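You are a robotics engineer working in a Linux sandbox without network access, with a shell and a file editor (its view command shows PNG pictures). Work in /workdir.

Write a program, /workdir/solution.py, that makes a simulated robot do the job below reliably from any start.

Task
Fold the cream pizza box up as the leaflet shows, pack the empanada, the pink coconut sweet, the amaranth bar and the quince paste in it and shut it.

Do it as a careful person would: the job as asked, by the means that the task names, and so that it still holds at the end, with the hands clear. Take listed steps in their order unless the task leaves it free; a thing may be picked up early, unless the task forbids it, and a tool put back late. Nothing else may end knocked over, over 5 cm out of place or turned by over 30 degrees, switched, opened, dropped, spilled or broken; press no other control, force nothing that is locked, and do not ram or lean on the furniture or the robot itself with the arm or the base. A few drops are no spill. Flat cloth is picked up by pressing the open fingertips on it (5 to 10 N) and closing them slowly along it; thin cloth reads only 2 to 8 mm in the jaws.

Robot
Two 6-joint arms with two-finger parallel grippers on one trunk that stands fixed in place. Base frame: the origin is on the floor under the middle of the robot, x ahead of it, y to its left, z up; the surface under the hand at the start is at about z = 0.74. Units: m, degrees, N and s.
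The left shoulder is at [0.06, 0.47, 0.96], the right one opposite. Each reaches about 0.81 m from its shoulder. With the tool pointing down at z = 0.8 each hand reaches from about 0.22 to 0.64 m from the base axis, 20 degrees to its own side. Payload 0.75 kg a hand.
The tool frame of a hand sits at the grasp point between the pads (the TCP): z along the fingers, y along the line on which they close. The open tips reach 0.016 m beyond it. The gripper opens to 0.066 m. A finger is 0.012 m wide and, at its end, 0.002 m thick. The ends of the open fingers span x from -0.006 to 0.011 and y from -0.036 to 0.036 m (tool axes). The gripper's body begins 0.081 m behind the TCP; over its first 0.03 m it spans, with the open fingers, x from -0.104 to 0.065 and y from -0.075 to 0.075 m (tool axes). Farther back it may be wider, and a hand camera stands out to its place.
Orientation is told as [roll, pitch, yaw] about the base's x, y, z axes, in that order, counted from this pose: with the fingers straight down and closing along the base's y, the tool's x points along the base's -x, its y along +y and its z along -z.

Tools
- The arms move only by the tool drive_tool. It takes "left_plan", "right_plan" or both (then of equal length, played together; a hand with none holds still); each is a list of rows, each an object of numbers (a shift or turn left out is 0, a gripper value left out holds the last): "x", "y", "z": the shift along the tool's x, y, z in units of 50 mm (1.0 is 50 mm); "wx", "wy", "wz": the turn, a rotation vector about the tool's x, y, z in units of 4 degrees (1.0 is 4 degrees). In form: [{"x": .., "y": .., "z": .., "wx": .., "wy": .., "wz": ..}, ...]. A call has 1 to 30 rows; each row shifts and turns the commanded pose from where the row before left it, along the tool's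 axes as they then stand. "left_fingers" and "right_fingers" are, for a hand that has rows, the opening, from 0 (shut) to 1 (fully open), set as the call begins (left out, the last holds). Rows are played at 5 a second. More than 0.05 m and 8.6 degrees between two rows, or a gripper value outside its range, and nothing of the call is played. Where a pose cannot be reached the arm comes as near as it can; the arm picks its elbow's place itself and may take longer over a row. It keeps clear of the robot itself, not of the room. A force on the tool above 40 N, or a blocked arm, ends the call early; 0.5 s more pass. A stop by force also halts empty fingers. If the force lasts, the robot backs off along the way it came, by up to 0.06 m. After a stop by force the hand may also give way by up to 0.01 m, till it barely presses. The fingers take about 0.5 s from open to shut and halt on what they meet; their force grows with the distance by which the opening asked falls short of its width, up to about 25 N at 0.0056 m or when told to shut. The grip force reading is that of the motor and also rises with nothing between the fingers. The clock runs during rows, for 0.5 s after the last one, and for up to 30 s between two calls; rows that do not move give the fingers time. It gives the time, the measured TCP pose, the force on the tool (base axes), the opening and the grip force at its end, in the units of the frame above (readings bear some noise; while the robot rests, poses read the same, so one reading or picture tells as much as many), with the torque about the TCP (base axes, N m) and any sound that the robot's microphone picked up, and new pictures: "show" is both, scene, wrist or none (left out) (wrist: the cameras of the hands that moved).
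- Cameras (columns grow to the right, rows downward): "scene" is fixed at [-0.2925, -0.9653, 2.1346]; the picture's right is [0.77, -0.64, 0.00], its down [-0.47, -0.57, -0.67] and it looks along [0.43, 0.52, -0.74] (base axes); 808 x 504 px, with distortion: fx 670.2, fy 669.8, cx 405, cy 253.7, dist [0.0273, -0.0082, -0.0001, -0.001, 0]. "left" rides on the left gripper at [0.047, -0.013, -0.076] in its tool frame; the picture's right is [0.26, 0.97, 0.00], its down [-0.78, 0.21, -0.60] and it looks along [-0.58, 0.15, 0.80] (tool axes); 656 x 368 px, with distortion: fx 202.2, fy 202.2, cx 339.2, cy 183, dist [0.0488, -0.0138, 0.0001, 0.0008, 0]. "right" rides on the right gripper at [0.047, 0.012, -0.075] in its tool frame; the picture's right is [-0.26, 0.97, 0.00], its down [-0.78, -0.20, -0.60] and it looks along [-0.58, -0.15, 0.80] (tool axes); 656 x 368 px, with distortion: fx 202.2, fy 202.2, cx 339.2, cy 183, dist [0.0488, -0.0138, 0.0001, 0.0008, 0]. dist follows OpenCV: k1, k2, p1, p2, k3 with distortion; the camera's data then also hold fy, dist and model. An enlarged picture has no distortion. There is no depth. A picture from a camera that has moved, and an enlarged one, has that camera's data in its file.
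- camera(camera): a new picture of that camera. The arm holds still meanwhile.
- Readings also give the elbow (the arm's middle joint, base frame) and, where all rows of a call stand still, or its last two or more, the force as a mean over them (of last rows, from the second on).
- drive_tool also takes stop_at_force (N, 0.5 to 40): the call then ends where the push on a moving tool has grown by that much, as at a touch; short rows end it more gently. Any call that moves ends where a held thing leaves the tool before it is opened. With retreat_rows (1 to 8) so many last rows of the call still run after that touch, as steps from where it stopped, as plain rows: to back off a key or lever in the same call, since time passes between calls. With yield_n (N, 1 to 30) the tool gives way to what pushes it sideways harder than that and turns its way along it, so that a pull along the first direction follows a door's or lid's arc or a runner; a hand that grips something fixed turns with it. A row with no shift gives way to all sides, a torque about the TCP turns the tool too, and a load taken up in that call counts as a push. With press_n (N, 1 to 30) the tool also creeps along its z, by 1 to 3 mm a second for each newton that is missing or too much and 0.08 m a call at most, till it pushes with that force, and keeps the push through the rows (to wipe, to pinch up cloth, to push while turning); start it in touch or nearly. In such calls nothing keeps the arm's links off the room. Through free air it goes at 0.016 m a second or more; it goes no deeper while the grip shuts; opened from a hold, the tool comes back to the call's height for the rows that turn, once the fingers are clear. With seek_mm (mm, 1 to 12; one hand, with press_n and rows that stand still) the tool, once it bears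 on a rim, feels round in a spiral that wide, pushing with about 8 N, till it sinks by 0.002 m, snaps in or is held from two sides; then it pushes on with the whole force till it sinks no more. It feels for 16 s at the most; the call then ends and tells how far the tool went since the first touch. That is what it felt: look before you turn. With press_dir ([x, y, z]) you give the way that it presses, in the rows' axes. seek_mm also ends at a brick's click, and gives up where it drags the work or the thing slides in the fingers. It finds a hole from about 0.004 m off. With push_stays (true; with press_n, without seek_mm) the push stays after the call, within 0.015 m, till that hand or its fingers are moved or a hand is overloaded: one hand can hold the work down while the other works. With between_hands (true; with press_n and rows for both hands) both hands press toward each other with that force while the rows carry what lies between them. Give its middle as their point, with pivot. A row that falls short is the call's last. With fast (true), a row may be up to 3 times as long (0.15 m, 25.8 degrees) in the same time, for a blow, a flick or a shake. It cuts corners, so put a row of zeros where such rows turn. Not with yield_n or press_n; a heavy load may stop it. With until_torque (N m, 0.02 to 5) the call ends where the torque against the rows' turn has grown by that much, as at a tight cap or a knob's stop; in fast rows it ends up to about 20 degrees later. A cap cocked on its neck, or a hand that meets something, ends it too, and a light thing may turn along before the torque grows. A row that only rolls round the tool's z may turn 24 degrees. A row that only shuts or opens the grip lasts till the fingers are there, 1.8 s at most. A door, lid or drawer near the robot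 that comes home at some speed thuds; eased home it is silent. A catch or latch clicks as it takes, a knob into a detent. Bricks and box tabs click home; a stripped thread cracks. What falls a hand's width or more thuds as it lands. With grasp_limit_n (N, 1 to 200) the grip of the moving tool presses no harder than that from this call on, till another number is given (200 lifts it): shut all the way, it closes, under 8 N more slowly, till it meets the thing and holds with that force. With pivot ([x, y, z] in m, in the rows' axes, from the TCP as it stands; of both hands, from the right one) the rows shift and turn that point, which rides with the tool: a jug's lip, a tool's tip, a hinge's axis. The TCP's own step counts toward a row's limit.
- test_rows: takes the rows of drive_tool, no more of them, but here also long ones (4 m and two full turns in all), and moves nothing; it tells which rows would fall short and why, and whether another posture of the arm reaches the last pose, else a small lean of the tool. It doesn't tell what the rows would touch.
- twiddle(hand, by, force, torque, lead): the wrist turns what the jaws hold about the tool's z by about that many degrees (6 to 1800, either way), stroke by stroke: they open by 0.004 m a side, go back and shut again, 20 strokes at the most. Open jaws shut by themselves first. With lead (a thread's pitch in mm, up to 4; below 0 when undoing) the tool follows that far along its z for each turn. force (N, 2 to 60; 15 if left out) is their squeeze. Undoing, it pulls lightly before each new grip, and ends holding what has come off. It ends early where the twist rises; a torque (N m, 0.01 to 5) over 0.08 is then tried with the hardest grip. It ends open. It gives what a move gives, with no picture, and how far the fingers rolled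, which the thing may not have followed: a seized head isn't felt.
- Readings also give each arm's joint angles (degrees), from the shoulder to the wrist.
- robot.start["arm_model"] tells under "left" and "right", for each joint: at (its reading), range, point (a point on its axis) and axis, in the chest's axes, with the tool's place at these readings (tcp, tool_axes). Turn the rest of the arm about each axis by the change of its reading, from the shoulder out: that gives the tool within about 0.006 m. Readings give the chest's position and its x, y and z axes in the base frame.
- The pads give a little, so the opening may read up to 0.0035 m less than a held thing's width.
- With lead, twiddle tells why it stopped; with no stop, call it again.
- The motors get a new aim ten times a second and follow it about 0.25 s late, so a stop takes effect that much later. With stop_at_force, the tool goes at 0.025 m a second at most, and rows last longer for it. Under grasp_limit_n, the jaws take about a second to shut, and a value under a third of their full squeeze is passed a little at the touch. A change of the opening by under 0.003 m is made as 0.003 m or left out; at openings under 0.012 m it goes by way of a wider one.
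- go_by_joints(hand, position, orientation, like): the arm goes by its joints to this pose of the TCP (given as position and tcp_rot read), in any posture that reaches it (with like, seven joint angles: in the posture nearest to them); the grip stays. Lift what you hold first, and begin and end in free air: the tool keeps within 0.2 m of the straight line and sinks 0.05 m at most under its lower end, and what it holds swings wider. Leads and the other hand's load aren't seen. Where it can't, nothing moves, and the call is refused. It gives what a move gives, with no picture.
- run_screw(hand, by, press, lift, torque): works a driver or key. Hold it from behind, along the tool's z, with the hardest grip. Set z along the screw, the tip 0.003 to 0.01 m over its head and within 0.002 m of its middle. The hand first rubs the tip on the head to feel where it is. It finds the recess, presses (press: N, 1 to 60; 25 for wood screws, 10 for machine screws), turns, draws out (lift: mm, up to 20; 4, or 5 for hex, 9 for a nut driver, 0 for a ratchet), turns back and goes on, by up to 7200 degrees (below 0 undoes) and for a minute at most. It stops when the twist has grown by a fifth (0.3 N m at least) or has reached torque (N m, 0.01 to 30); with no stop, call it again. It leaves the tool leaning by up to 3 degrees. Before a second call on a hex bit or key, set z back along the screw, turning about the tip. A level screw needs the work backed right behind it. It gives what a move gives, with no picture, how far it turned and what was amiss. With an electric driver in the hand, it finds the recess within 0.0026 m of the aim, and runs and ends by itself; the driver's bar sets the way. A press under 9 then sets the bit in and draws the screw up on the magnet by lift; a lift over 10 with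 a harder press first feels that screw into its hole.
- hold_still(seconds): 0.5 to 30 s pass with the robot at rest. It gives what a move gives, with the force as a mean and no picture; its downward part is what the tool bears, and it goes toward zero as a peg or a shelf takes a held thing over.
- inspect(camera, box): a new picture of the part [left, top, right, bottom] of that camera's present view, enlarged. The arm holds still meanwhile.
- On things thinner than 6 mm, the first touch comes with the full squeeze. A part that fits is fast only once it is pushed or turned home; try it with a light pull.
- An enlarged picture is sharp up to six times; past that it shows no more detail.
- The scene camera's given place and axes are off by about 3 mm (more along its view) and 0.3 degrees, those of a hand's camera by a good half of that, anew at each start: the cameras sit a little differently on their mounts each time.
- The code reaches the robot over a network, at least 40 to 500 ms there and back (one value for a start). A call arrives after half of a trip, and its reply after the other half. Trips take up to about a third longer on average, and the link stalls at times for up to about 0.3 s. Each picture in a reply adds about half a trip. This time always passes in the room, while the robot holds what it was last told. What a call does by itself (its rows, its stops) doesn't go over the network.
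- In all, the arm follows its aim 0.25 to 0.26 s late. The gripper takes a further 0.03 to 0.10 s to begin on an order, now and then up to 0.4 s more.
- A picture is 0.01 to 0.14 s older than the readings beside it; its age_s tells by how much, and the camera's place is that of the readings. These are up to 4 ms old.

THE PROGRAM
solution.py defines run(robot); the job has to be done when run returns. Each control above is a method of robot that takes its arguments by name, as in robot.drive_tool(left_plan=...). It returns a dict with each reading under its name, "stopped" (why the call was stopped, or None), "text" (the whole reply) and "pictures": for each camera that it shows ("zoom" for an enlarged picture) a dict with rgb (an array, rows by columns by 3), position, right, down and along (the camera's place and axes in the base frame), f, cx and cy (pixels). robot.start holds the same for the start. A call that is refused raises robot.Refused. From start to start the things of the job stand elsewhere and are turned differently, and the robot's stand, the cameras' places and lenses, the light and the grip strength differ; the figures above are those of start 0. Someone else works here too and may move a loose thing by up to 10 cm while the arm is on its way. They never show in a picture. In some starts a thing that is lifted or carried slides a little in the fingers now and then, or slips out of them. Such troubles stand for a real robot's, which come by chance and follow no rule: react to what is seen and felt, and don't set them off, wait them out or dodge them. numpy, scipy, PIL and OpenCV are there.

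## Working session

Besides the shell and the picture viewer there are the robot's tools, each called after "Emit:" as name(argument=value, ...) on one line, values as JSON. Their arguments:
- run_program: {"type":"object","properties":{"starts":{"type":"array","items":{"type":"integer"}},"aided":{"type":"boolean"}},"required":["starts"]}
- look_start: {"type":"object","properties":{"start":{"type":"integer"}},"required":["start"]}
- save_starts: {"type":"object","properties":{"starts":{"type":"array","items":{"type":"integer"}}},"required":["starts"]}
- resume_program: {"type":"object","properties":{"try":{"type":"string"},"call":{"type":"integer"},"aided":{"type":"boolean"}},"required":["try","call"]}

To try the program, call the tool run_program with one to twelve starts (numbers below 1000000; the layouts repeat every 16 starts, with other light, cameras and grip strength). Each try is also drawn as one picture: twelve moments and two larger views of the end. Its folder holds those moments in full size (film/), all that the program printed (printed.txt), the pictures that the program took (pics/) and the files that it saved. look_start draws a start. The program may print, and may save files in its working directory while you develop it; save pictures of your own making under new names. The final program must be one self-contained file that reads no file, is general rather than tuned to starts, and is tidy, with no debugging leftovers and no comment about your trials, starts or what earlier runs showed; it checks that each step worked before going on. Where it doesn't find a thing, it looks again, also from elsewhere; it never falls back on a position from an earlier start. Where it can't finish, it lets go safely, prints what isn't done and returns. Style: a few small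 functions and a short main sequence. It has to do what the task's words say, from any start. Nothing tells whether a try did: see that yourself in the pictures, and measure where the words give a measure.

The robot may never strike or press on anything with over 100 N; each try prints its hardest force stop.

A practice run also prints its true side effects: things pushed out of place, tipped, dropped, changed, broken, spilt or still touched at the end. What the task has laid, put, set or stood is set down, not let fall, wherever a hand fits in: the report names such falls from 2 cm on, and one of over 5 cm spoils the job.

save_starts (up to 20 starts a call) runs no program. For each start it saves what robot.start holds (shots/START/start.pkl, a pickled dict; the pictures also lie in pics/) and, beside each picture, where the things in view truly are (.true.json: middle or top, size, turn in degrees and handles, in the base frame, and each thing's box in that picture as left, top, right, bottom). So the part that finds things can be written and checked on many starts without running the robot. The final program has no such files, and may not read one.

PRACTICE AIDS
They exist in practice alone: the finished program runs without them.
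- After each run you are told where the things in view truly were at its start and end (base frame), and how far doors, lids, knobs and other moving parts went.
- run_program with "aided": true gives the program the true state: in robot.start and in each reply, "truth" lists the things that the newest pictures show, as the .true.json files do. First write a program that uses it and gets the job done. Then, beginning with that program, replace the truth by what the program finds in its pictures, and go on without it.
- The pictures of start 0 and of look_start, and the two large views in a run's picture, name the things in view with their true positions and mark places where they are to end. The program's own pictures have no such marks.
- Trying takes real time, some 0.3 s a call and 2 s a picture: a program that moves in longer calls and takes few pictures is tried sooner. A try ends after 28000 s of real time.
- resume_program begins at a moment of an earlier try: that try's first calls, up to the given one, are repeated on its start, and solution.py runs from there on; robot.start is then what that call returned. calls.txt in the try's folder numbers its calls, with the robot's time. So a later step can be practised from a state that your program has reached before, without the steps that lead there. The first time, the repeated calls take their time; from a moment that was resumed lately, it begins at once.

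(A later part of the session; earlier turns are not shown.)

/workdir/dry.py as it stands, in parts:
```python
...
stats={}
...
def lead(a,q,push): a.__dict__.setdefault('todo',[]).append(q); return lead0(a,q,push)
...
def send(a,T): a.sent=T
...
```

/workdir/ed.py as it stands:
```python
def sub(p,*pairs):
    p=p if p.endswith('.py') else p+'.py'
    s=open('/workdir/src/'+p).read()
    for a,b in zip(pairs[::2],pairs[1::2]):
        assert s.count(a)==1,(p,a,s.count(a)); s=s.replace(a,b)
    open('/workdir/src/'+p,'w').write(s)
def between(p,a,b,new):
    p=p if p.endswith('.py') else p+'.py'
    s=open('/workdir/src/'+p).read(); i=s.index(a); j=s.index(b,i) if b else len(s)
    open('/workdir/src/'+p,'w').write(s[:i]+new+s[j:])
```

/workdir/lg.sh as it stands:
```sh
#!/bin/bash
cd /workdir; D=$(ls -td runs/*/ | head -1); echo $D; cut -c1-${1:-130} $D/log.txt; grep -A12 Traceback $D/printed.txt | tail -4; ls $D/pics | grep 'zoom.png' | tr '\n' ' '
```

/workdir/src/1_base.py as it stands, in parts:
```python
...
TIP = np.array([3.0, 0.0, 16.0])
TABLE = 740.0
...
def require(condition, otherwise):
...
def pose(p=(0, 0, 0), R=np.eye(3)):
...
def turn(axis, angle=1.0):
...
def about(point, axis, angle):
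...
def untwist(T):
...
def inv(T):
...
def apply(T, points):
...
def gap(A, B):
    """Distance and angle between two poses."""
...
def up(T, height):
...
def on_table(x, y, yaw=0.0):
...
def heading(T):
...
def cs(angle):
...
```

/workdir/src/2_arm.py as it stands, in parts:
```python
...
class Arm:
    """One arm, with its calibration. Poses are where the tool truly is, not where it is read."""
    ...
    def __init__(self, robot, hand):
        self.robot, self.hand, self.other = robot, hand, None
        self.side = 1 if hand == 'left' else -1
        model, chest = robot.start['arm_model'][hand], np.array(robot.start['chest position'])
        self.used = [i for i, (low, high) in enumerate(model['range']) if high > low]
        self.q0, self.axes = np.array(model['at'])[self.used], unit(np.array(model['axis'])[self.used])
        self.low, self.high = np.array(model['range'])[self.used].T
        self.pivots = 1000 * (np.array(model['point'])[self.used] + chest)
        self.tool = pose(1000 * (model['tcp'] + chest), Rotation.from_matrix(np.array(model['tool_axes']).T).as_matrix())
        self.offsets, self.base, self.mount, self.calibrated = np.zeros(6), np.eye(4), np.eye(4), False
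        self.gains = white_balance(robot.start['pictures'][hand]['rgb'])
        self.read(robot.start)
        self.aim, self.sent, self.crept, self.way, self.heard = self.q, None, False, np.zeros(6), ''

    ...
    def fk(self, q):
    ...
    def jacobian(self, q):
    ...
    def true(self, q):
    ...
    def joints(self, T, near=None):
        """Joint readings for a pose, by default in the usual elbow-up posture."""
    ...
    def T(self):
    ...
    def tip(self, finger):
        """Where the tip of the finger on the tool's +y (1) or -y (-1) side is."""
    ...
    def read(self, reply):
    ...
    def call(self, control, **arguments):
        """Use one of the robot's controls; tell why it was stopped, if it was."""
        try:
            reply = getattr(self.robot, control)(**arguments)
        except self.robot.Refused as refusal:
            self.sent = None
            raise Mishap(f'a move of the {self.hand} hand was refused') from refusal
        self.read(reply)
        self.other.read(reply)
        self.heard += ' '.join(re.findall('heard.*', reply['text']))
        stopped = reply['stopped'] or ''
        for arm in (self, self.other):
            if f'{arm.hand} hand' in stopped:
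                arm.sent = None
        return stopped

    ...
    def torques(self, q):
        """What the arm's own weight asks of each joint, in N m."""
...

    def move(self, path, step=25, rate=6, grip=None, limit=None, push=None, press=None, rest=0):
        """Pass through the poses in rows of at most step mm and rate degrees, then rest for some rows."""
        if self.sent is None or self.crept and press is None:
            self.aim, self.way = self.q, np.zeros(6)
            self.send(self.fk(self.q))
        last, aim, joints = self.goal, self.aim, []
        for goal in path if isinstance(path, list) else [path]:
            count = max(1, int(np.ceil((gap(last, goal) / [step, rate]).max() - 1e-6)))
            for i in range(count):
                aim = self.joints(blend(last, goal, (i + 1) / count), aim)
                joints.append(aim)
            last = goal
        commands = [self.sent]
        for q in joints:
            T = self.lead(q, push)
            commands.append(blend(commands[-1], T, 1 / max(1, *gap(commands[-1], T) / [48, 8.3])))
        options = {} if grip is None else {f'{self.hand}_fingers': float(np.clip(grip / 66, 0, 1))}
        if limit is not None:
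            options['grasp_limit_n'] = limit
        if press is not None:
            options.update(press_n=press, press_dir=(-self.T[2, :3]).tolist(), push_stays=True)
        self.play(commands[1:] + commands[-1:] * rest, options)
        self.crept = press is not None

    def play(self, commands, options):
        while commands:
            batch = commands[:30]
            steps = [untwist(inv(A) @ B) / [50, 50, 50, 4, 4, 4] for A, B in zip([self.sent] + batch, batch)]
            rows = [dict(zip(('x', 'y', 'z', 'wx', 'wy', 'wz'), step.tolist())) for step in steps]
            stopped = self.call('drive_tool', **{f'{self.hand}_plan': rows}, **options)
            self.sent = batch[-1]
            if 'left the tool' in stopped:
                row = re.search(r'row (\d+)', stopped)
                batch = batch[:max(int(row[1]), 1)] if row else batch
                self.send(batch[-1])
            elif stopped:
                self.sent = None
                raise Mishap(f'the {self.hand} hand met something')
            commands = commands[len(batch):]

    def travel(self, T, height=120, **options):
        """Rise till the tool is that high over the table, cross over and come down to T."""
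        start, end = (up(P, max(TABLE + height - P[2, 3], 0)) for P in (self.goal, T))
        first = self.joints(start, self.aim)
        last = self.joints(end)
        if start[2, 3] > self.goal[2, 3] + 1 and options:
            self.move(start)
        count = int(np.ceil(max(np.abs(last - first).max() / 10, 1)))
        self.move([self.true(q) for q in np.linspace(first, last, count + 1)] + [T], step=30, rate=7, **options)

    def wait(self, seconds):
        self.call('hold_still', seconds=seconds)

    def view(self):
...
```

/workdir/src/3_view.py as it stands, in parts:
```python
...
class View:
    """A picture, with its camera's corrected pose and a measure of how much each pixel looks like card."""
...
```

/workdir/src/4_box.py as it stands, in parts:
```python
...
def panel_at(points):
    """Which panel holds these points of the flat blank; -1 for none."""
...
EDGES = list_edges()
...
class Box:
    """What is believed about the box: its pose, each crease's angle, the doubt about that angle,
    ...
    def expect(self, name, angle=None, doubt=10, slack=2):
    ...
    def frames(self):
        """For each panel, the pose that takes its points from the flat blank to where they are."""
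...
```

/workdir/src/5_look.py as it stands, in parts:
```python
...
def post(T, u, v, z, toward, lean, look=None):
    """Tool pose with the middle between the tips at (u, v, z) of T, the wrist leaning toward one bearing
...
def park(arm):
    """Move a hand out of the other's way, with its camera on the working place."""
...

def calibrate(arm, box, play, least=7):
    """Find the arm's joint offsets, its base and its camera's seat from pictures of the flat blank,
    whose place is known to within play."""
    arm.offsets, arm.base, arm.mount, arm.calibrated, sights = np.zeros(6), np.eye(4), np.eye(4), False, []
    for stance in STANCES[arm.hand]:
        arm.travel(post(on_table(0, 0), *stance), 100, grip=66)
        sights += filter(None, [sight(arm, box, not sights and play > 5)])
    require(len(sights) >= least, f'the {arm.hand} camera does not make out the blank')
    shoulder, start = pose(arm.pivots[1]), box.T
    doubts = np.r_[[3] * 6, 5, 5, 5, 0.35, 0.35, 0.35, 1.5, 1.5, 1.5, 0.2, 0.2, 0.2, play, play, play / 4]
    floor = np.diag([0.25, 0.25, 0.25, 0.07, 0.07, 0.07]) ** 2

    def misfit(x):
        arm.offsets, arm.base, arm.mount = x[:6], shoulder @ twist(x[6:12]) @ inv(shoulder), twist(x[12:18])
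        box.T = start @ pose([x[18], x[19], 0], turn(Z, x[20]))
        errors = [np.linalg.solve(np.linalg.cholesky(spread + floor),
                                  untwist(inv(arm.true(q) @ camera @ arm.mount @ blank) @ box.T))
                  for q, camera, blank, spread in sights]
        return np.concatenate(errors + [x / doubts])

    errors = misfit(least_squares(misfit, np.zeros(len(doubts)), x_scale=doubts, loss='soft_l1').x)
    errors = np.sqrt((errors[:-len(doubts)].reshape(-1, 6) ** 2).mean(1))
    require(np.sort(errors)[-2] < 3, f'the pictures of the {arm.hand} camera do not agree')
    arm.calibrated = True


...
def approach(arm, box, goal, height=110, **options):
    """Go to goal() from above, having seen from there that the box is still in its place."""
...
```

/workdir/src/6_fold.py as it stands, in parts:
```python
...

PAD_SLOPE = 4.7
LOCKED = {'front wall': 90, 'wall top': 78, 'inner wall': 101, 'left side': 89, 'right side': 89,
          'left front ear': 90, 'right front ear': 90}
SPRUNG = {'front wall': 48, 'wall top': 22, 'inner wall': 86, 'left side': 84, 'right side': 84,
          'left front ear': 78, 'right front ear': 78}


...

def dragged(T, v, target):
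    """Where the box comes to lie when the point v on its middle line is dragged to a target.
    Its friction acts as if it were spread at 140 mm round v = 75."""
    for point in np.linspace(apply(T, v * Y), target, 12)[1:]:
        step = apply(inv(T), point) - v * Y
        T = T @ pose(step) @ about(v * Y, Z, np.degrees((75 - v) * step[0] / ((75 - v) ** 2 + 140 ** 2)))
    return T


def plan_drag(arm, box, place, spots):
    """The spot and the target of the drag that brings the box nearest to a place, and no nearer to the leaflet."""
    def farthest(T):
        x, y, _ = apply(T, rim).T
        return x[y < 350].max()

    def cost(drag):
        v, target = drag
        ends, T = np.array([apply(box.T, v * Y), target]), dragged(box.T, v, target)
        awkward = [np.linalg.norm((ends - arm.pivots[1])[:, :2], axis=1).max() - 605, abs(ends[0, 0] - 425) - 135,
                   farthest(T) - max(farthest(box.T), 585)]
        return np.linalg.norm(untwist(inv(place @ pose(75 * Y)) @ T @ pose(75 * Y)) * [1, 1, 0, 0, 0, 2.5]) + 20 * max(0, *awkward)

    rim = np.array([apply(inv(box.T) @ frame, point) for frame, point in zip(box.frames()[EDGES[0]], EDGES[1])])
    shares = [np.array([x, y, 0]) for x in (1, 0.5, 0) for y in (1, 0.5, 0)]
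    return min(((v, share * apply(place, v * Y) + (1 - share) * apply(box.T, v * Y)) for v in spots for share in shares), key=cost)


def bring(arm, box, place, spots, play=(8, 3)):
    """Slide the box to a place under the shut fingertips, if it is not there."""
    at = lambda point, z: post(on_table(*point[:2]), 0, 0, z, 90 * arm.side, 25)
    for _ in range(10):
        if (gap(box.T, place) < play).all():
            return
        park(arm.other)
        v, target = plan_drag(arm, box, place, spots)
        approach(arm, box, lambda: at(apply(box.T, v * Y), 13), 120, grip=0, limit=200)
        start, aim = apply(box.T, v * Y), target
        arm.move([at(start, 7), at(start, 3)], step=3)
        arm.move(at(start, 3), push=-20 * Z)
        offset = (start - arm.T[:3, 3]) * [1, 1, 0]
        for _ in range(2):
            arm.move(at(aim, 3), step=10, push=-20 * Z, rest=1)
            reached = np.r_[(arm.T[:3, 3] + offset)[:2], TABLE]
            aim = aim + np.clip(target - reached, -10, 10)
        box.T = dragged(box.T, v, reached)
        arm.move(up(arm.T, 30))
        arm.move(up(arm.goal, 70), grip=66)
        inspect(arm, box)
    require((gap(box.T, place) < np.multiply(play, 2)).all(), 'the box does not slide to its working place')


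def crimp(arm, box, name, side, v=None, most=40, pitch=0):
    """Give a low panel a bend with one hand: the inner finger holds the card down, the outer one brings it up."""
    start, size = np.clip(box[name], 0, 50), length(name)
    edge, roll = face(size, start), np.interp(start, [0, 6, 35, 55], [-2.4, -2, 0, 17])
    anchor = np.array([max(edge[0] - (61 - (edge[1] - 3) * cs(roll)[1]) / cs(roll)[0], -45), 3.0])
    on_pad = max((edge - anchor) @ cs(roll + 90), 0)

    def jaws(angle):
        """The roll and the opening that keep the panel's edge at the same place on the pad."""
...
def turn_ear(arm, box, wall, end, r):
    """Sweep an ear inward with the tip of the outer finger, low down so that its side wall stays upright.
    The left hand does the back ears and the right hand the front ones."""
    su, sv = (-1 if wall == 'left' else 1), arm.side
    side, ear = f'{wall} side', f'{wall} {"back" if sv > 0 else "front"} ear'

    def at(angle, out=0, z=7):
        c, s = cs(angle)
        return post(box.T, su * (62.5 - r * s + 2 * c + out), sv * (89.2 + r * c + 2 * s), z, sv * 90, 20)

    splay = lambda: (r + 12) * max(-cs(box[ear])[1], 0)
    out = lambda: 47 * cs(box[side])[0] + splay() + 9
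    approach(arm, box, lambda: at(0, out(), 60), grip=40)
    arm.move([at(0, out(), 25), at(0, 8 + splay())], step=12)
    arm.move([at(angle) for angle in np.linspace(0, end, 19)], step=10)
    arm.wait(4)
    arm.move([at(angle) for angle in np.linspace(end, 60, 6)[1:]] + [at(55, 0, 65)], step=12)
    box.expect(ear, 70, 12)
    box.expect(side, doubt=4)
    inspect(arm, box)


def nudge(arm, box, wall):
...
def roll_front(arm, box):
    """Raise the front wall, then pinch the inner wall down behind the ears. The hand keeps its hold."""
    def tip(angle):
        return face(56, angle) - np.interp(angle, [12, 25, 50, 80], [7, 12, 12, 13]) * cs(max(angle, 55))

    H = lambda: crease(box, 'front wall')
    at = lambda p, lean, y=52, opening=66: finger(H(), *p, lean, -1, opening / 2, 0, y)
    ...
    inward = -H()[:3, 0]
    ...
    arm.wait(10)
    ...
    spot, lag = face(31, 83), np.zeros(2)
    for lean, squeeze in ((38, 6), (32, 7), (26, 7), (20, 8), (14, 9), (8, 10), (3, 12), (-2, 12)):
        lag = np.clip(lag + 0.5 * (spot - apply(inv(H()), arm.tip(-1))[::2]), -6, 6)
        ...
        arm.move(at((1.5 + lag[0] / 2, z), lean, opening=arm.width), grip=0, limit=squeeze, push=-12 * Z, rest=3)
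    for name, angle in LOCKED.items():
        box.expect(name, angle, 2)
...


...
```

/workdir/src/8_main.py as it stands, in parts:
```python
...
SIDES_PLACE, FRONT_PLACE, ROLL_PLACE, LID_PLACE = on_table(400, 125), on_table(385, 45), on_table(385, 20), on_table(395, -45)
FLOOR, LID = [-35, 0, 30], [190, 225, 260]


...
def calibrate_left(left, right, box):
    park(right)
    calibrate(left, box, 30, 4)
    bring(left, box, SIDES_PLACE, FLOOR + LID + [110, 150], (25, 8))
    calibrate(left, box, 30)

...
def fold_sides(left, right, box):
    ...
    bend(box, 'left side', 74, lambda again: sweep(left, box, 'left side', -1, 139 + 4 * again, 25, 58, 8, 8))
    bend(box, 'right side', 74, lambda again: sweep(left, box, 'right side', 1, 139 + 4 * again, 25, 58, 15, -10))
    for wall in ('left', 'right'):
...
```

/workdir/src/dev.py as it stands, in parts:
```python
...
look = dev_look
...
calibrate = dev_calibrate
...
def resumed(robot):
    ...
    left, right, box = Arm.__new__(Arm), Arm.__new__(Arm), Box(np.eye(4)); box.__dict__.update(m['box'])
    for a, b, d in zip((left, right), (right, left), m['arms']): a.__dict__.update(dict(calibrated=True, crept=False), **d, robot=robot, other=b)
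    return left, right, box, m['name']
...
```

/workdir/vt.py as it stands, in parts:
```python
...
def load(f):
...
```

```bash
cd /workdir; ./lg.sh 220
```

```text
runs/062_start3/
(20, 0)   0/23 a0.0 t1.1 F 4> 3|17 |  17/36 a-0.0 t1.0 F 3> 1|14 |   0/24 a0.0 t0.9 F 2> 2|15 |  16/33 a-1.4 t0.9 F 3> 0|14 [359.  32.] 8
time: 948.2
left_position: [0.3627, 0.0925, 0.7678]
left_tcp_rot: [-1.9, 26.9, 87.5]
left_ft_force: [-6.5, 4.4, 8.6]
left_mean force: [-6.67, 5.97, 6.06]
left_still pressing with: 10
left_ft_torque: [0.1, 0.17, -0.14]
left_grip_width: 0.0
left_grasp_force: 16.3
left_joint angles: [43.7, 34.6, 0.0, 104.7, 43.5, 27.6, 94.9]
left_elbow: [0.2181, 0.3181, 1.173]
right_position: [0.3074, -0.2581, 0.9987
(26, 0)  15/18 a-0.2 t0.9 F17>27|35 |  33/28 a-0.8 t0.8 F19>19|29 |  13/14 a0.7 t0.8 F22>27|33 |  26/21 a-1.5 t0.9 F20>20|29 [352.  67.] 4
(0, 4)  23/26 a0.0 t1.5 F10> 8|19 |  17/24 a-0.0 t1.4 F 9> 2|14 |  21/26 a2.6 t1.5 F 9> 7|19 |  18/23 a-2.2 t1.4 F 9> 1|13 [385.   4.] 5
(0, 8)  28/28 a-0.0 t1.5 F10>11|22 |  16/23 a0.2 t1.4 F11> 3|14 |  24/24 a2.2 t1.6 F11>10|21 |  15/19 a-1.7 t1.4 F11> 5|16 [400. -16.] 6
(0, 12)  28/26 a0.3 t1.5 F14>13|23 |  13/21 a0.3 t1.5 F14> 6|18 |  24/24 a1.8 t1.5 F13>13|23 |  11/15 a-1.3 t1.4 F14> 8|16 [411. -29.] 7
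(20, 0, 0, 30)  17/19 a-0.2 t0.9 F14>19|26 |  29/28 a-0.4 t0.9 F16>14|22 |  15/18 a0.7 t0.8 F14>20|27 |  24/22 a-1.2 t0.9 F16>13|22 [377.  14.] 6
(0, 8, 0, 30)  25/27 a0.2 t1.5 F14>10|16 |  16/22 a-0.0 t1.5 F12> 5|12 |  25/26 a1.4 t1.4 F13>10|17 |  14/19 a-0.9 t1.5 F12> 5|13 [393.  -4.] 7
(0, 8, 0, 220)  22/28 a-0.3 t1.5 F15>11|16 |  15/21 a0.2 t1.5 F13> 8|13 |  24/27 a-2.3 t1.5 F14>11|17 |  14/19 a1.8 t1.5 F13> 6|14 [404. -11.] 6
(0, 8, 40, 0)  26/27 a0.0 t1.5 F11> 9|18 |  15/22 a0.0 t1.5 F12> 4|16 |  21/23 a1.4 t1.5 F10>10|20 |  13/18 a-1.0 t1.5 F11> 4|16 [404. -21.] 7
(20, 0, 60, 20)   0/ 2 a0.0 t1.0 F16>17|21 |   5/ 7 a0.5 t0.9 F14>17|22 [387.   1.] 7
(0, 8, 60, 20)  -1/-5 a0.0 t1.5 F12>10|14 | -10/-1 a0.7 t1.4 F13> 9|11 [393. -11.] 8
(0, 14, 60, 20)  -4/-6 a0.3 t1.5 F18>14|17 | -13/-3 a0.3 t1.5 F18>13|13 [404. -29.] 8
(0, 8, 60, 160)  -1/-6 a0.1 t1.5 F16>13|16 |  -8/-1 a0.4 t1.5 F14>11|11 [411. -40.] 9
```

```bash
cd /workdir && head -34 runs/062_start3/trace.txt | cut -c1-150; python3 - <<'E'
import pickle
for f in ['1_base','2_arm','3_view','4_box','5_look']: exec(open(f'/workdir/src/{f}.py').read())
np.set_printoptions(precision=1,suppress=True)
class Stub: start=pickle.load(open('/workdir/shots/3/start.pkl','rb'))
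a=Arm(Stub,'left')
for x,y in ((384,-22),(384,0),(384,20),(384,60),(364,-2)):
    at=lambda z: post(on_table(x,y),0,0,z,90,25)
    q0,q=a.joints(at(13)),a.joints(at(3)); way=np.clip((q-q0)/.06,-1,1); t=a.torques(q); ahead=way*(a.FRICTION+a.FRICTION_PER_NM*abs(t)); J=a.jacobian(q)[1]
    print(x,y,q,way,np.linalg.lstsq(J.T,ahead/a.GIVE_PER_NM,rcond=None)[0], 1000*J[:3]@np.radians(a.GIVE_PER_NM*(J[:3].T@(-20*Z))))
E
```

```text
 899.1 park:613 r5 +[32,-6,106.6] -[-27,1,106.6] w59.7 g0 F[-0,-1,-6] |F|6/9 FW90 WT78 IW102 SL88 FL90 BL96 SR89 FR90 BR99 box378,12,9 
 906.0 park:613 r30 +[-89,-185,245.1] -[-55,-236,222.5] w65.7 g0 F[10,7,1] |F|12/8  
 908.3 park:613 r8 +[-137,-236,244.4] -[-79,-267,238.5] w65.7 g0 F[9,6,1] |F|11/8  
 913.9 drag:1591 l9 +[8,-44,46.6] -[8,-44,46.6] w0.0 g16 F[-4,8,3] |F|10/8  
 915.6 drag:1591 l5 +[10,-48,39.0] -[10,-48,39.0] w0.0 g16 F[-10,10,4] |F|15/8  
 916.7 drag:1592 l1 +[6,-41,19.0] -[6,-41,19.0] w0.0 g16 F[-0,1,4] |F|5/8  
 918.2 drag:1594 l4 +[0,-64,13.3] -[0,-64,13.3] w0.0 g16 F[-10,14,4] |F|18/6  
 919.3 drag:1595 l2 +[9,-75,67.3] -[9,-75,67.3] w0.0 g16 F[-1,1,-7] |F|7/7  
 920.2 drag:1591 l1 +[10,-73,90.0] -[10,-73,90.0] w0.0 g16 F[1,-0,-6] |F|7/6  
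 921.7 drag:1591 l4 +[9,-47,45.7] -[9,-47,45.7] w0.0 g16 F[-1,-0,4] |F|4/6  
 923.3 drag:1591 l5 +[10,-47,38.0] -[10,-47,38.0] w0.0 g16 F[-8,11,4] |F|14/6  
 924.3 drag:1592 l1 +[7,-41,19.6] -[7,-41,19.6] w0.0 g16 F[-1,0,4] |F|4/6  
 925.8 drag:1594 l4 +[2,-20,5.4] -[2,-20,5.4] w0.0 g17 F[8,-13,1] |F|15/5  box374,29,9 
 926.7 drag:1595 l1 +[7,-24,34.4] -[7,-24,34.4] w0.0 g16 F[5,-6,-6] |F|10/5  
 927.9 drag:1591 l2 +[10,-30,89.7] -[10,-30,89.7] w0.0 g17 F[2,-2,-6] |F|7/5  
 929.4 drag:1591 l4 +[9,-42,45.8] -[9,-42,45.8] w0.0 g16 F[-5,5,3] |F|8/4  
 931.1 drag:1591 l5 +[9,-47,38.2] -[9,-47,38.2] w0.0 g17 F[-9,9,5] |F|13/4  
 932.0 drag:1592 l1 +[8,-40,20.2] -[8,-40,20.2] w0.0 g16 F[0,-0,2] |F|2/5  
 933.5 drag:1594 l4 +[33,-39,12.6] -[33,-39,12.6] w0.0 g16 F[-11,11,3] |F|16/4  
 934.5 drag:1595 l2 +[38,-46,60.0] -[38,-46,60.0] w0.0 g16 F[-1,-1,-7] |F|7/4  
 935.4 drag:1591 l1 +[41,-48,89.2] -[41,-48,89.2] w0.0 g16 F[1,-1,-7] |F|7/4  
 937.1 drag:1591 l5 +[10,-45,47.3] -[10,-45,47.3] w0.0 g16 F[1,0,4] |F|4/4  
 938.8 drag:1591 l5 +[10,-47,38.3] -[10,-47,38.3] w0.0 g17 F[-9,9,4] |F|13/4  
 939.7 drag:1592 l1 +[7,-39,19.7] -[7,-39,19.7] w0.0 g17 F[2,-2,4] |F|4/3  
 941.2 drag:1594 l4 +[-9,-26,5.4] -[-9,-26,5.4] w0.0 g16 F[11,-9,1] |F|14/3  box359,32,8 
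 942.1 drag:1595 l1 +[-6,-32,35.6] -[-6,-32,35.6] w0.0 g16 F[4,-6,-6] |F|10/3  
 943.2 drag:1591 l2 +[0,-36,87.1] -[0,-36,87.1] w0.0 g16 F[-1,0,-7] |F|7/3  
 945.3 drag:1591 l7 +[9,49,42.6] -[9,49,42.6] w0.0 g16 F[0,-1,4] |F|4/3  
 946.8 drag:1591 l4 +[10,49,31.5] -[10,49,31.5] w0.0 g16 F[-7,6,4] |F|10/3  
 948.2 drag:1592 l4 +[9,47,18.1] -[9,47,18.1] w0.0 g16 F[-6,4,9] |F|12/3 SR91 BR101 box361,32,7 
 949.8 drag:1594 l4 +[8,27,5.8] -[8,27,5.8] w0.0 g16 F[-9,8,8] |F|14/2 BR118 box378,33,6 
 950.7 drag:1595 lJ +[8,28,5.8] -[8,28,5.8] w0.0 g16 F[0,-2,6] |F|7/3  
 951.5 drag:1595 l1 +[7,29,24.7] -[7,29,24.7] w0.0 g16 F[8,-7,-8] |F|13/3 BR101 
 952.6 drag:1591 l2 +[8,28,57.8] -[8,28,57.8] w0.0 g16 F[0,0,-7] |F|7/3 BR99 
384 -22 [ 50.9  49.4  75.3  25.6  38.3 123. ] [ 0.  1. -1.  1. -1. -1.] [ 16.9 -20.6 -12.1   2.3   3.   -1.5] [-13.1  18.4 -37.2]
384 0 [ 49.3  46.6  81.1  27.9  36.2 118.8] [ 0.  1. -1.  1. -1. -1.] [ 15.9 -18.3 -12.3   1.9   2.8  -1.4] [-13.4  17.5 -34.7]
384 20 [ 47.7  44.3  85.9  30.1  34.6 114.9] [ 0.  1. -1.  1. -1. -1.] [ 15.3 -16.6 -12.4   1.6   2.6  -1.3] [-13.5  16.6 -32.6]
384 60 [ 44.3  40.2  94.4  34.8  32.1 106.6] [ 0.  1. -1.  1. -1. -1.] [ 14.4 -13.9 -12.7   1.    2.4  -1.2] [-13.5  14.8 -28.7]
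364 -2 [ 51.2  44.8  84.7  28.5  33.8 119.6] [ 0.  1. -1.  1. -1. -1.] [ 14.5 -17.8 -12.4   1.8   2.5  -1.3] [-13.   17.6 -33.6]
```

```bash
cd /workdir; grep -rhoE "stopped in row[^\"]{0,330}" runs/0[2-5]*/log.txt runs/0[2-5]*/printed.txt | awk 'length>110' | sed 's/[0-9.]\+/N/g' | sort | uniq -c | sort -rn | head -5 | cut -c1-380; cat > tmp/cal.py <<'E'
"""cal.py RUN [n] : per-sight residuals of calibration dumps"""
exec(open('/workdir/vt.py').read())
import os
for r in sys.argv[1:]:
  for f in sorted(glob.glob(f'/workdir/runs/{r}*/data/*cal.pkl')):
    d=pickle.load(open(f,'rb'))
    class Stub: start=d['start']
    hand=d['views'][0][1]; arm=Arm(Stub,hand); it=iter(d['views']); info=[]
    def travel(*a,**k): arm.cur=next(it); arm.q=arm.cur[2]
    arm.travel=travel; arm.view=lambda: View(*arm.cur[0])
    s0=sight; S=[]
    def sight(*a):
        s=s0(*a); S.append(s); return s
    box=Box(d['before']); ok='ok'
    try: calibrate(arm,box,d['play'],4)
    except Mishap as e: ok='FAIL'
    sight=s0; floor=np.diag([0.25,0.25,0.25,0.07,0.07,0.07])**2; out=[]
    for s in S:
        if s is None: out.append('  - '); continue
        q,c,b,sp=s; e=untwist(inv(arm.true(q)@c@arm.mount@b)@box.T); out.append('%4.1f'%np.sqrt((np.linalg.solve(np.linalg.cholesky(sp+floor),e)**2).mean()))
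    print(f.split('/')[3],f[-11:-8],hand,ok,*out)
E
python3 tmp/cal.py 061_start13 061_start0 061_start7 059_start13
```

```text
      2 stopped in row N (left hand): the force on the tool passed its limit at N N (the readings are from after the stop); the commanded pose is now the measured one
061_start13 001 left ok  0.4  0.3  0.3  0.6  0.1  0.3  0.3  0.6  0.2
061_start13 012 left ok  0.5  0.2  0.2  0.4  0.4  0.5  0.2  0.3  0.2
061_start13 019 right ok  0.2  0.3   -   0.5  4.1  0.5  0.6  0.2  0.5
061_start13 021 right FAIL  0.2  0.4  3.5  0.6  4.1  0.4  0.6  0.2  0.4
061_start13 023 right FAIL  0.1  0.3  3.7  0.6  4.1  0.4  0.8  0.2  0.4
061_start0 001 left ok  0.5  1.8  0.5  2.8   -   0.3  0.4  0.6  1.1
061_start0 010 left ok  0.5  0.5  0.6  0.6  0.4  0.2  0.5  2.4  0.4
061_start0 017 right ok  0.3  0.3  0.6  0.6  0.5  0.6  0.3  0.3  4.6
061_start7 001 left ok  0.2  0.1  0.2  0.3  0.2  0.3  0.5  0.2  0.3
061_start7 004 left ok  0.5  0.4  0.3  0.5  0.3  0.2  0.2  0.3  0.2
061_start7 005 right ok  0.2  0.4  0.7  0.5  0.5  0.3  0.3  0.3  2.3
059_start13 001 left ok  0.4  0.3  0.3  0.5  0.2  0.3  0.4  0.5  0.2
059_start13 026 left ok  0.6  0.3  0.4  0.3  0.2  0.4  0.2  0.3  0.2
059_start13 037 right ok  0.3  0.4   -   0.5  3.2  0.3  0.5  0.2  0.5
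```

```bash
cd /workdir && python3 - <<'E'
exec(open('/workdir/vt.py').read())
for r,n in (('061_start7',49),('061_start6',59),('061_start9',60),('061_start2',49)):
    d=load(glob.glob(f'/workdir/runs/{r}/data/{n:03d}_*')[0]); v=d['views'][1]; s=pickle.load(open(glob.glob(f'/workdir/runs/{r}/data/*cal.pkl')[0],'rb'))['start']
    class Stub: start=s
    a=Arm(Stub,'right'); T=v[0][2]@a.fk(v[2]); B=d['TB']; H=B.T@pose([0,-86.5,0],turn(Z,-90)); w=v[3]
    F=B.frames()
    print(r,'outer',apply(inv(H)@T,TIP+[0,-w/2,0]),'inner',apply(inv(H)@T,TIP+[0,w/2,0]),'crease',apply(inv(H)@F[3],[52,-142.4,1.5]),'tab',apply(inv(H)@F[3],[52,-193.8,1.5]))
E
```

```text
061_start7 outer [ 3.9 51.4  6.1] inner [-31.4  51.4   3.3] crease [ 2.2 52.  57.4] tab [-37.8  52.   25.1]
061_start6 outer [ 3.3 51.5  5.1] inner [-23.1  51.5   3.1] crease [-2.5 52.  57.1] tab [-26.2  52.   11.5]
061_start9 outer [ 1.9 54.1 27. ] inner [-6.4 54.1 26.5] crease [-6.4 52.  54. ] tab [-6.4 52.   2.6]
061_start2 outer [ 2.1 56.9 28.1] inner [-6.  56.9 27.6] crease [-6.4 52.  54.1] tab [-6.4 52.   2.7]
```

```bash
cd /workdir && cat > tmp/fitdrag.py <<'E'
exec(open('/workdir/vt.py').read()); exec(open('/workdir/src/6_fold.py').read())
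for r in sys.argv[1:]:
  for D in sorted(glob.glob(f'/workdir/runs/{r}*')):
    last=None; out=[]
    for f in sorted(glob.glob(D+'/data/*look.pkl'))[:24]:
        d=pickle.load(open(f,'rb'))
        if not d['tag'].startswith('bring'): last=None; continue
        T=d['G']@d['true']; P=d['prior']['T']
        if last is not None and gap(last,P)[0]>12 and np.abs(d['A']).max()<3:
            # the spot: where prediction and truth agree best
            vs=np.array([-35,0,30,110,150,190,225,260]); e=[np.linalg.norm(apply(T,v*Y)-apply(P,v*Y)) for v in vs]; v=vs[np.argmin(e)]
            s=(apply(inv(last),apply(T,v*Y))-v*Y)[0]; dth=heading(T)-heading(last); k=np.radians(dth)/s
            if abs(s)>14: out.append('v%d s%d th%.0f e%.0f R%.0f'%(v,s,dth,min(e),np.sqrt(abs((75-v)/k-(75-v)**2))))
        last=T
    print(D[-8:],' | '.join(out))
E
python3 tmp/fitdrag.py 061; cat tmp/c4.py
```

```text
1_start0 v110 s-118 th7 e16 R187 | v225 s-42 th4 e2 R243 | v-35 s52 th2 e2 R382 | v-35 s18 th0 e1 R581
_start13 v260 s111 th-9 e4 R319 | v-35 s-108 th-5 e4 R351 | v-35 s-54 th-2 e3 R362 | v-35 s-26 th-1 e4 R391 | v-35 s-15 th-1 e1 R314
1_start2 
1_start3 v225 s99 th-10 e8 R242 | v0 s-73 th-4 e4 R257 | v0 s-39 th-2 e2 R254 | v0 s-20 th-1 e2 R288
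1_start6 v260 s16 th-1 e8 R506 | v0 s-19 th-1 e3 R257
1_start7 v30 s-63 th-1 e3 R488
1_start8 v30 s-46 th-2 e14 R250 | v0 s-23 th-2 e1 R247
1_start9 v190 s-37 th5 e8 R204
import sys,json; sys.argv=sys.argv[:1]; __name__='x'
exec(open('/workdir/dry.py').read())
d0=dragged; 
for s in range(16):
    b=[t for t in json.load(open(f'/workdir/shots/{s}/pics/000_scene.true.json'))['things'] if t['name']=='cream pizza box'][0]
    left,right=Arm(Stub,'left'),Arm(Stub,'right'); left.other,right.other=right,left
    box=Box(on_table(1000*b['centre'][0],1000*b['centre'][1],b['yaw'])); BOX[:]=[box]; stats.clear(); L=[]
    def inspect(a,b,h=0): L.append((int(apply(inv(b.T)@a.T,TIP)[1]),*untwist(inv(SIDES_PLACE)@b.T)[[0,1,5]].round().astype(int).tolist()))
    bring(left,box,SIDES_PLACE,FLOOR+LID+[110,150],(25,8)); bring(left,box,SIDES_PLACE,FLOOR+LID)
    print(s,b['centre'][:2],b['yaw'],L,{n:round(v) for d in stats.values() for n,(v,w) in d.items()})
```

```bash
cd /workdir && cat > tmp/e.py <<'E'
from ed import *
sub('2_arm', '''        for arm in (self, self.other):
            if f'{arm.hand} hand' in stopped:
                arm.sent = None
        return stopped''', '''        if stopped:
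            self.sent = self.other.sent = None
        return stopped''', "push=None, press=None, rest=0", "push=None, rest=0",
'''        if press is not None:
            options.update(press_n=press, press_dir=(-self.T[2, :3]).tolist(), push_stays=True)
''', '', "        self.crept = press is not None\n", "", " or self.crept and press is None", "", "self.crept, self.way, self.heard = self.q, None, False, ", "self.way, self.heard = self.q, None, ",
"            self.send(self.fk(self.q))\n", "            self.send(self.lead(self.q, None))\n",
'"""Use one of the robot\'s controls; tell why it was stopped, if it was."""', '"""Use one of the robot\'s controls; tell why it was stopped, if it was. A stop resets both hands\' commands."""',
'''        self.call('hold_still', seconds=seconds)
''', '''        require(not self.call('hold_still', seconds=seconds), 'a hand is pressing too hard')
''', '''        start, end = (up(P, max(TABLE + height''', '''        if gap(self.T, self.goal)[0] > 12:
            self.sent, self.aim = None, self.q
        start, end = (up(P, max(TABLE + height''')
between('2_arm', "            stopped = self.call('drive_tool'", "            commands = commands[len(batch):]", '''            others = self.other.sent
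            stopped = self.call('drive_tool', **{f'{self.hand}_plan': rows}, **options)
            require(not stopped or 'left the tool' in stopped, f'the {self.hand} hand met something')
            self.sent = batch[-1]
            if stopped:
                row = re.search(r'row (\\d+)', stopped)
                batch = batch[:max(int(row[1]), 1)] if row else batch
                if others is not None:
                    self.other.send(others)
                self.send(batch[-1])
''')
sub('dev', "dict(calibrated=True, crept=False)", "dict(calibrated=True)")
sub('5_look', "least=7):", "least=6):", '''    errors = misfit(least_squares(misfit, np.zeros(len(doubts)), x_scale=doubts, loss='soft_l1').x)
    errors = np.sqrt((errors[:-len(doubts)].reshape(-1, 6) ** 2).mean(1))
    require(np.sort(errors)[-2] < 3, f''', '''    x = np.zeros(len(doubts))
    for loss in ('soft_l1', 'cauchy'):
        x = least_squares(misfit, x, x_scale=doubts, loss=loss).x
    errors = np.sqrt((misfit(x)[:-len(doubts)].reshape(-1, 6) ** 2).mean(1))
    require((errors < 2).sum() >= least, f''')
sub('6_fold', "at 140 mm round v = 75", "at 280 mm round v = 75", "+ 140 ** 2)", "+ 280 ** 2)", "np.linspace(apply(T, v * Y), target, 12)", "np.linspace(apply(T, v * Y), target, 5)",
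"abs(ends[0, 0] - 425) - 135,", "np.abs(ends[:, 0] - 425).max() - 135,", "for x in (1, 0.5, 0) for y in (1, 0.5, 0)]", "for x in (2, 1.5, 1, 0.5, 0) for y in (1, 0.5, 0)]",
"    for _ in range(10):\n        if (gap(box.T, place)", "    for _ in range(14):\n        if (gap(box.T, place)",
"arm.move(at(start, 3), push=-20 * Z)", "arm.move(at(start, 3), push=-18 * Z)", "step=10, push=-20 * Z, rest=1)", "step=10, push=-18 * Z, rest=1)")
between('6_fold', "    for lean, squeeze in ((38, 6)", "    for name, angle in LOCKED.items():", '''    for lean, opening in ((38, 41), (32, 37.5), (26, 34), (20, 30.5), (14, 27), (8, 23.5), (3, 20), (0, 15), (0, 8)):
        lag = np.clip(lag + 0.5 * (spot - apply(inv(H()), arm.tip(-1))[::2]), -6, 6)
        arm.move(at(spot + lag, lean, opening=opening), step=4, rate=2, grip=opening - 2, limit=200, push=-3 * Z, rest=2)
    arm.move(at((1.5 + lag[0] / 2, 24), -2, opening=8), grip=0, push=-8 * Z, rest=3)
    require(arm.width < 13, 'the inner wall does not come down')
    arm.move(at((1.5 + lag[0] / 2, 14), -4, opening=8), push=-12 * Z, rest=3)
''')
sub('6_fold', "'wall top': 22, 'inner wall': 86,", "'wall top': 15, 'inner wall': 87,",
'''    box.expect(side, doubt=4)
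    inspect(arm, box)
''', '''    box.expect(side, doubt=4)
    arm.move(post(box.T, -su * 5, sv * 90, 90, sv * 90, 20))
    inspect(arm, box)
''')
sub('8_main', "139 + 4 * again, 25, 58, 15, -10)", "139 + 4 * again, 25, 60, 15, -17)", "FLOOR + LID + [110, 150]", "FLOOR + LID + [150, 315]")
E
PYTHONPATH=. python3 tmp/e.py; cat > tmp/c4.py <<'E'
import sys,json; sys.argv=sys.argv[:1]; __name__='x'
exec(open('/workdir/dry.py').read())
check=lambda a,q:None
for s in range(16):
    b=[t for t in json.load(open(f'/workdir/shots/{s}/pics/000_scene.true.json'))['things'] if t['name']=='cream pizza box'][0]
    left,right=Arm(Stub,'left'),Arm(Stub,'right'); left.other,right.other=right,left
    box=Box(on_table(1000*b['centre'][0],1000*b['centre'][1],b['yaw'])); BOX[:]=[box]; stats.clear(); L=[]
    def inspect(a,b,h=0): L.append('%d:%d,%d,%d'%(int(apply(inv(b.T)@a.T,TIP)[1]),*untwist(inv(SIDES_PLACE)@b.T)[[0,1,5]].round()))
    try: bring(left,box,SIDES_PLACE,FLOOR+LID+[150,315],(25,8)); L.append('|'); bring(left,box,SIDES_PLACE,FLOOR+LID)
    except Mishap as e: L.append(str(e))
    print(s,b['centre'][:2],b['yaw'],*L)
E
python3 tmp/c4.py; python3 dry.py | grep -E "sweep|turn_ear|roll"; python3 tmp/cal.py 061_start13 | tail -3
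```

```text
0 [0.457, 0.025] -22.0 259:-23,1,-5 | -35:2,0,-3 259:-3,0,-2
1 [0.428, 0.063] 1.0 29:0,0,0 |
2 [0.419, 0.199] -2.0 224:1,0,0 |
3 [0.431, 0.072] 29.0 225:20,22,26 -34:20,-3,25 260:18,10,24 -34:18,3,24 260:16,12,24 -34:17,5,24 225:16,11,23 -34:16,4,23 225:15,11,23 -34:15,4,23 225:14,11,23 -34:14,4,22 225:14,10,22 -34:14,4,22 the box does not slide to its working place
4 [0.463, 0.035] 4.0 0:0,0,1 |
5 [0.449, 0.079] 15.0 -34:21,-1,14 314:32,6,11 -34:14,0,9 314:22,3,8 | -34:9,0,7 259:15,1,6 -34:6,0,5 259:11,1,4 -34:4,0,4 259:8,0,3 -34:3,0,3
6 [0.402, 0.051] 5.0 314:5,0,3 | -34:1,0,3
7 [0.465, 0.104] 1.0 29:-1,0,-1 |
8 [0.471, 0.051] 9.0 0:0,0,6 | 259:8,1,5 -34:3,0,4 259:7,0,3 -34:3,0,3 259:6,0,3
9 [0.399, 0.026] -8.0 314:-4,1,-5 | 259:-9,1,-4 -35:-4,0,-3 259:-7,0,-3
10 [0.517, 0.189] -29.0 29:-16,4,-32 314:-48,25,-23 0:-24,0,-21 314:-43,13,-16 -35:-18,-1,-14 314:-31,6,-11 -35:-13,-1,-10 314:-22,3,-8 | -35:-9,0,-7 259:-15,1,-6 -35:-6,0,-5 259:-11,1,-4 -35:-4,0,-4 259:-8,0,-3 -35:-3,0,-3
11 [0.382, 0.055] 52.0 30:-17,12,54 -34:-17,-1,53 30:-17,12,54 -34:-17,-1,53 30:-17,12,53 -34:-16,-1,53 0:-8,-1,53 -34:-8,-1,53 -34:-8,-1,53 -34:-8,-1,53 -34:-8,-1,53 -34:-8,-1,53 -34:-8,-1,53 -34:-8,-1,53 the box does not slide to its working place
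12 [0.461, 0.041] -8.0 225:2,0,0 |
13 [0.435, 0.091] 31.0 225:25,27,28 -34:26,-4,27 260:23,11,26 -34:23,4,26 260:21,14,26 -34:21,5,26 260:20,15,25 -34:20,6,25 225:19,13,25 -34:19,5,24 225:18,12,24 -34:18,5,24 225:17,11,24 -34:18,4,23 the box does not slide to its working place
14 [0.423, 0.105] -15.0 314:-22,1,-4 | -35:1,0,-2
15 [0.432, 0.029] 24.0 314:34,11,15 -34:13,-1,13 314:26,5,10 -34:11,0,9 314:19,2,7 | -34:8,0,6 259:14,1,5 -34:6,0,5 259:10,1,4 -34:4,0,4 259:7,0,3
sweep:145<fold_sides:41 l platf=15
sweep:146<fold_sides:41 l platf=13
sweep:160<fold_sides:41 apart=35
roll_front:261<fold_front:66 apart=32
roll_front:262<fold_front:66 apart=28
roll_front:264<fold_front:66 r -reach=-566; apart=24
sweep:146<fold_lid_panels:89 l platf=20
061_start13 019 right ok  0.1  0.3   -   0.5  4.1  0.5  0.7  0.2  0.4
061_start13 021 right ok  0.2  0.4  3.5  0.6  4.2  0.4  0.7  0.2  0.4
061_start13 023 right ok  0.1  0.3  3.7  0.5  4.1  0.4  0.9  0.2  0.3
```

```bash
cd /workdir && cat > tmp/e.py <<'E'
from ed import *
between('6_fold', 'def dragged(', 'def crimp(', '''def dragged(T, spot, target):
    """Where the box comes to lie when a spot on it is dragged to a target."""
    lever = spot[:2] - BALANCE
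    for point in np.linspace(apply(T, np.r_[spot[:2], 0]), target, 5)[1:]:
        step = apply(inv(T), point) - np.r_[spot[:2], 0]
        angle = np.degrees((lever[0] * step[1] - lever[1] * step[0]) / (lever @ lever + spot[2] ** 2))
        T = T @ pose(step) @ about(np.r_[spot[:2], 0], Z, angle)
    return T


def plan_drag(arm, box, place):
    """The spot and the target of the drag that does most to bring the box to a place, within the free part of the table."""
    def excess(T):
        x, y, _ = apply(T, rim).T
        return np.array([x[y < 350].max() - 585, -140 - y.min(), y.max() - 520, 350 - apply(T, np.r_[BALANCE, 0])[0]])

    def cost(drag):
        spot, start, target = drag
        ends, T = np.array([start, target]), dragged(box.T, spot, target)
        awkward = [np.linalg.norm((ends - arm.pivots[1])[:, :2], axis=1).max() - 590, np.abs(ends[:, 0] - 435).max() - 125,
                   *(excess(T) - allowed)]
        shift, angle = gap(T, place)
        return shift + 0.5 * angle ** 2 + 3 * angle + 0.03 * np.linalg.norm(target - start) + 20 * max(0, *awkward)

    frames = box.frames()
    rim = np.array([apply(inv(box.T) @ frame, point) for frame, point in zip(frames[EDGES[0]], EDGES[1])])
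    allowed, drags = np.max([excess(box.T), excess(place), np.zeros(4)], axis=0), []
    for spot in np.array(SPOTS + [(0, v * arm.side, 330) for v in (-35, 0, 25)]):
        start, end = (apply(T, np.r_[spot[:2], 0]) for T in (box.T, place))
        if frames[panel_at(spot)][2, 2] > 0.998:
            steps = [np.r_[far * cs(way), 0] for far in (15, 35, 70, 120) for way in range(0, 360, 30)]
            drags += [(spot, start, start + step) for step in steps + [end - start, (place - box.T)[:3, 3]]]
    spot, _, target = min(drags, key=cost)
    return spot, target


def bring(arm, box, place, play=(8, 4)):
    """Slide the box to a place under the shut fingertips, if it is not there."""
    at = lambda point, z: post(on_table(*point[:2]), 0, 0, z, 90 * arm.side, 25)
    for _ in range(14):
        if (gap(box.T, place) < play).all():
            return
        park(arm.other)
        spot, target = plan_drag(arm, box, place)
        approach(arm, box, lambda: at(apply(box.T, np.r_[spot[:2], 0]), 13), 120, grip=0, limit=200)
        start, aim = apply(box.T, np.r_[spot[:2], 0]), target
        arm.move([at(start, 7), at(start, 3)], step=3)
        arm.move(at(start, 3), push=-18 * Z)
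        offset = start - arm.T[:3, 3]
        for _ in range(2):
            arm.move(at(aim, 3), step=10, push=-18 * Z, rest=1)
            reached = np.r_[(arm.T[:3, 3] + offset)[:2], TABLE]
            aim = aim + np.clip(target - reached, -10, 10)
        box.T = dragged(box.T, spot, reached)
        arm.move(up(arm.T, 30))
        arm.move(up(arm.goal, 70), grip=66)
        inspect(arm, box)
    require((gap(box.T, place) < np.multiply(play, 2)).all(), 'the box does not slide to its working place')


''')
sub('6_fold', "PAD_SLOPE = 4.7\n", """PAD_SLOPE = 4.7
# The blank's centre of weight, and spots to drag it by: u, v, and the radius at which its friction then seems to act.
BALANCE = np.array([0, 75])
SPOTS = [(0, 190, 280), (0, 225, 280), (0, 318, 230)] + [
    (s * u, v, radius) for s in (-1, 1) for u, v, radius in ((106, -112, 180), (106, 108, 180), (98, 232, 220))]
""")
import re
s=open('src/8_main.py').read(); s=re.sub(r", FLOOR( \+ LID(\[:2\])?)?( \+ \[150, 315\])?", "", s).replace("FLOOR, LID = [-35, 0, 30], [190, 225, 260]\n","").replace("(10, 4)","(10, 5)"); open('src/8_main.py','w').write(s)
E
PYTHONPATH=. python3 tmp/e.py; grep -n "bring(" src/8_main.py; sed -i "s/,FLOOR+LID+\[150,315\]//; s/,FLOOR+LID)/)/; s/'%d:%d,%d,%d'%(int(apply(inv(b.T)@a.T,TIP)\[1\]),/'%d,%d:%d,%d,%d'%(*apply(inv(b.T)@a.T,TIP)[:2].round(),/" tmp/c4.py; time python3 tmp/c4.py
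```

```text
19:    bring(left, box, SIDES_PLACE, (25, 8))
24:    bring(left, box, SIDES_PLACE)
34:    bring(left, box, SIDES_PLACE)
47:    bring(left, box, FRONT_PLACE)
62:    bring(left, box, ROLL_PLACE)
73:    bring(left, box, ROLL_PLACE, (20, 6))
81:    bring(left, box, LID_PLACE)
96:        bring(left, box, LID_PLACE, (18, 6))
108:        bring(right, box, LID_PLACE, (30, 10))
0 [0.457, 0.025] -22.0 0,225:-30,2,-8 0,-35:-1,0,-6 | 0,318:-12,-2,-2 0,-35:0,0,-1
1 [0.428, 0.063] 1.0 0,0:0,0,0 |
2 [0.419, 0.199] -2.0 0,225:1,0,0 |
3 [0.431, 0.072] 29.0 0,225:15,59,24 106,108:35,-24,7 -106,-112:17,-15,2 | 0,-35:-1,0,1
4 [0.463, 0.035] 4.0 0,25:-1,0,3 |
5 [0.449, 0.079] 15.0 -106,108:21,40,-2 0,190:0,0,0 |
6 [0.402, 0.051] 5.0 0,318:7,0,1 |
7 [0.465, 0.104] 1.0 0,25:0,0,-1 |
8 [0.471, 0.051] 9.0 -106,108:23,-28,2 0,-35:0,0,0 |
9 [0.399, 0.026] -8.0 0,318:-8,0,-1 | 0,-35:0,0,-1
10 [0.517, 0.189] -29.0 -106,108:42,19,-11 0,318:7,0,1 |
11 [0.382, 0.055] 52.0 106,108:-8,-71,50 106,108:9,-89,45 98,232:28,2,35 106,108:39,-52,26 0,318:59,6,11 -106,-112:21,22,0 0,25:0,0,-1 |
12 [0.461, 0.041] -8.0 0,225:2,0,0 |
13 [0.435, 0.091] 31.0 106,108:40,-61,26 -106,108:20,20,9 106,108:1,-35,0 0,-35:0,0,0 |
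14 [0.423, 0.105] -15.0 0,318:-8,0,-1 | 0,-35:0,0,-1
15 [0.432, 0.029] 24.0 0,318:43,3,8 -106,-112:13,-10,2 | 0,-35:0,0,1
real	0m10.084s
user	0m10.180s
sys	0m0.090s
```

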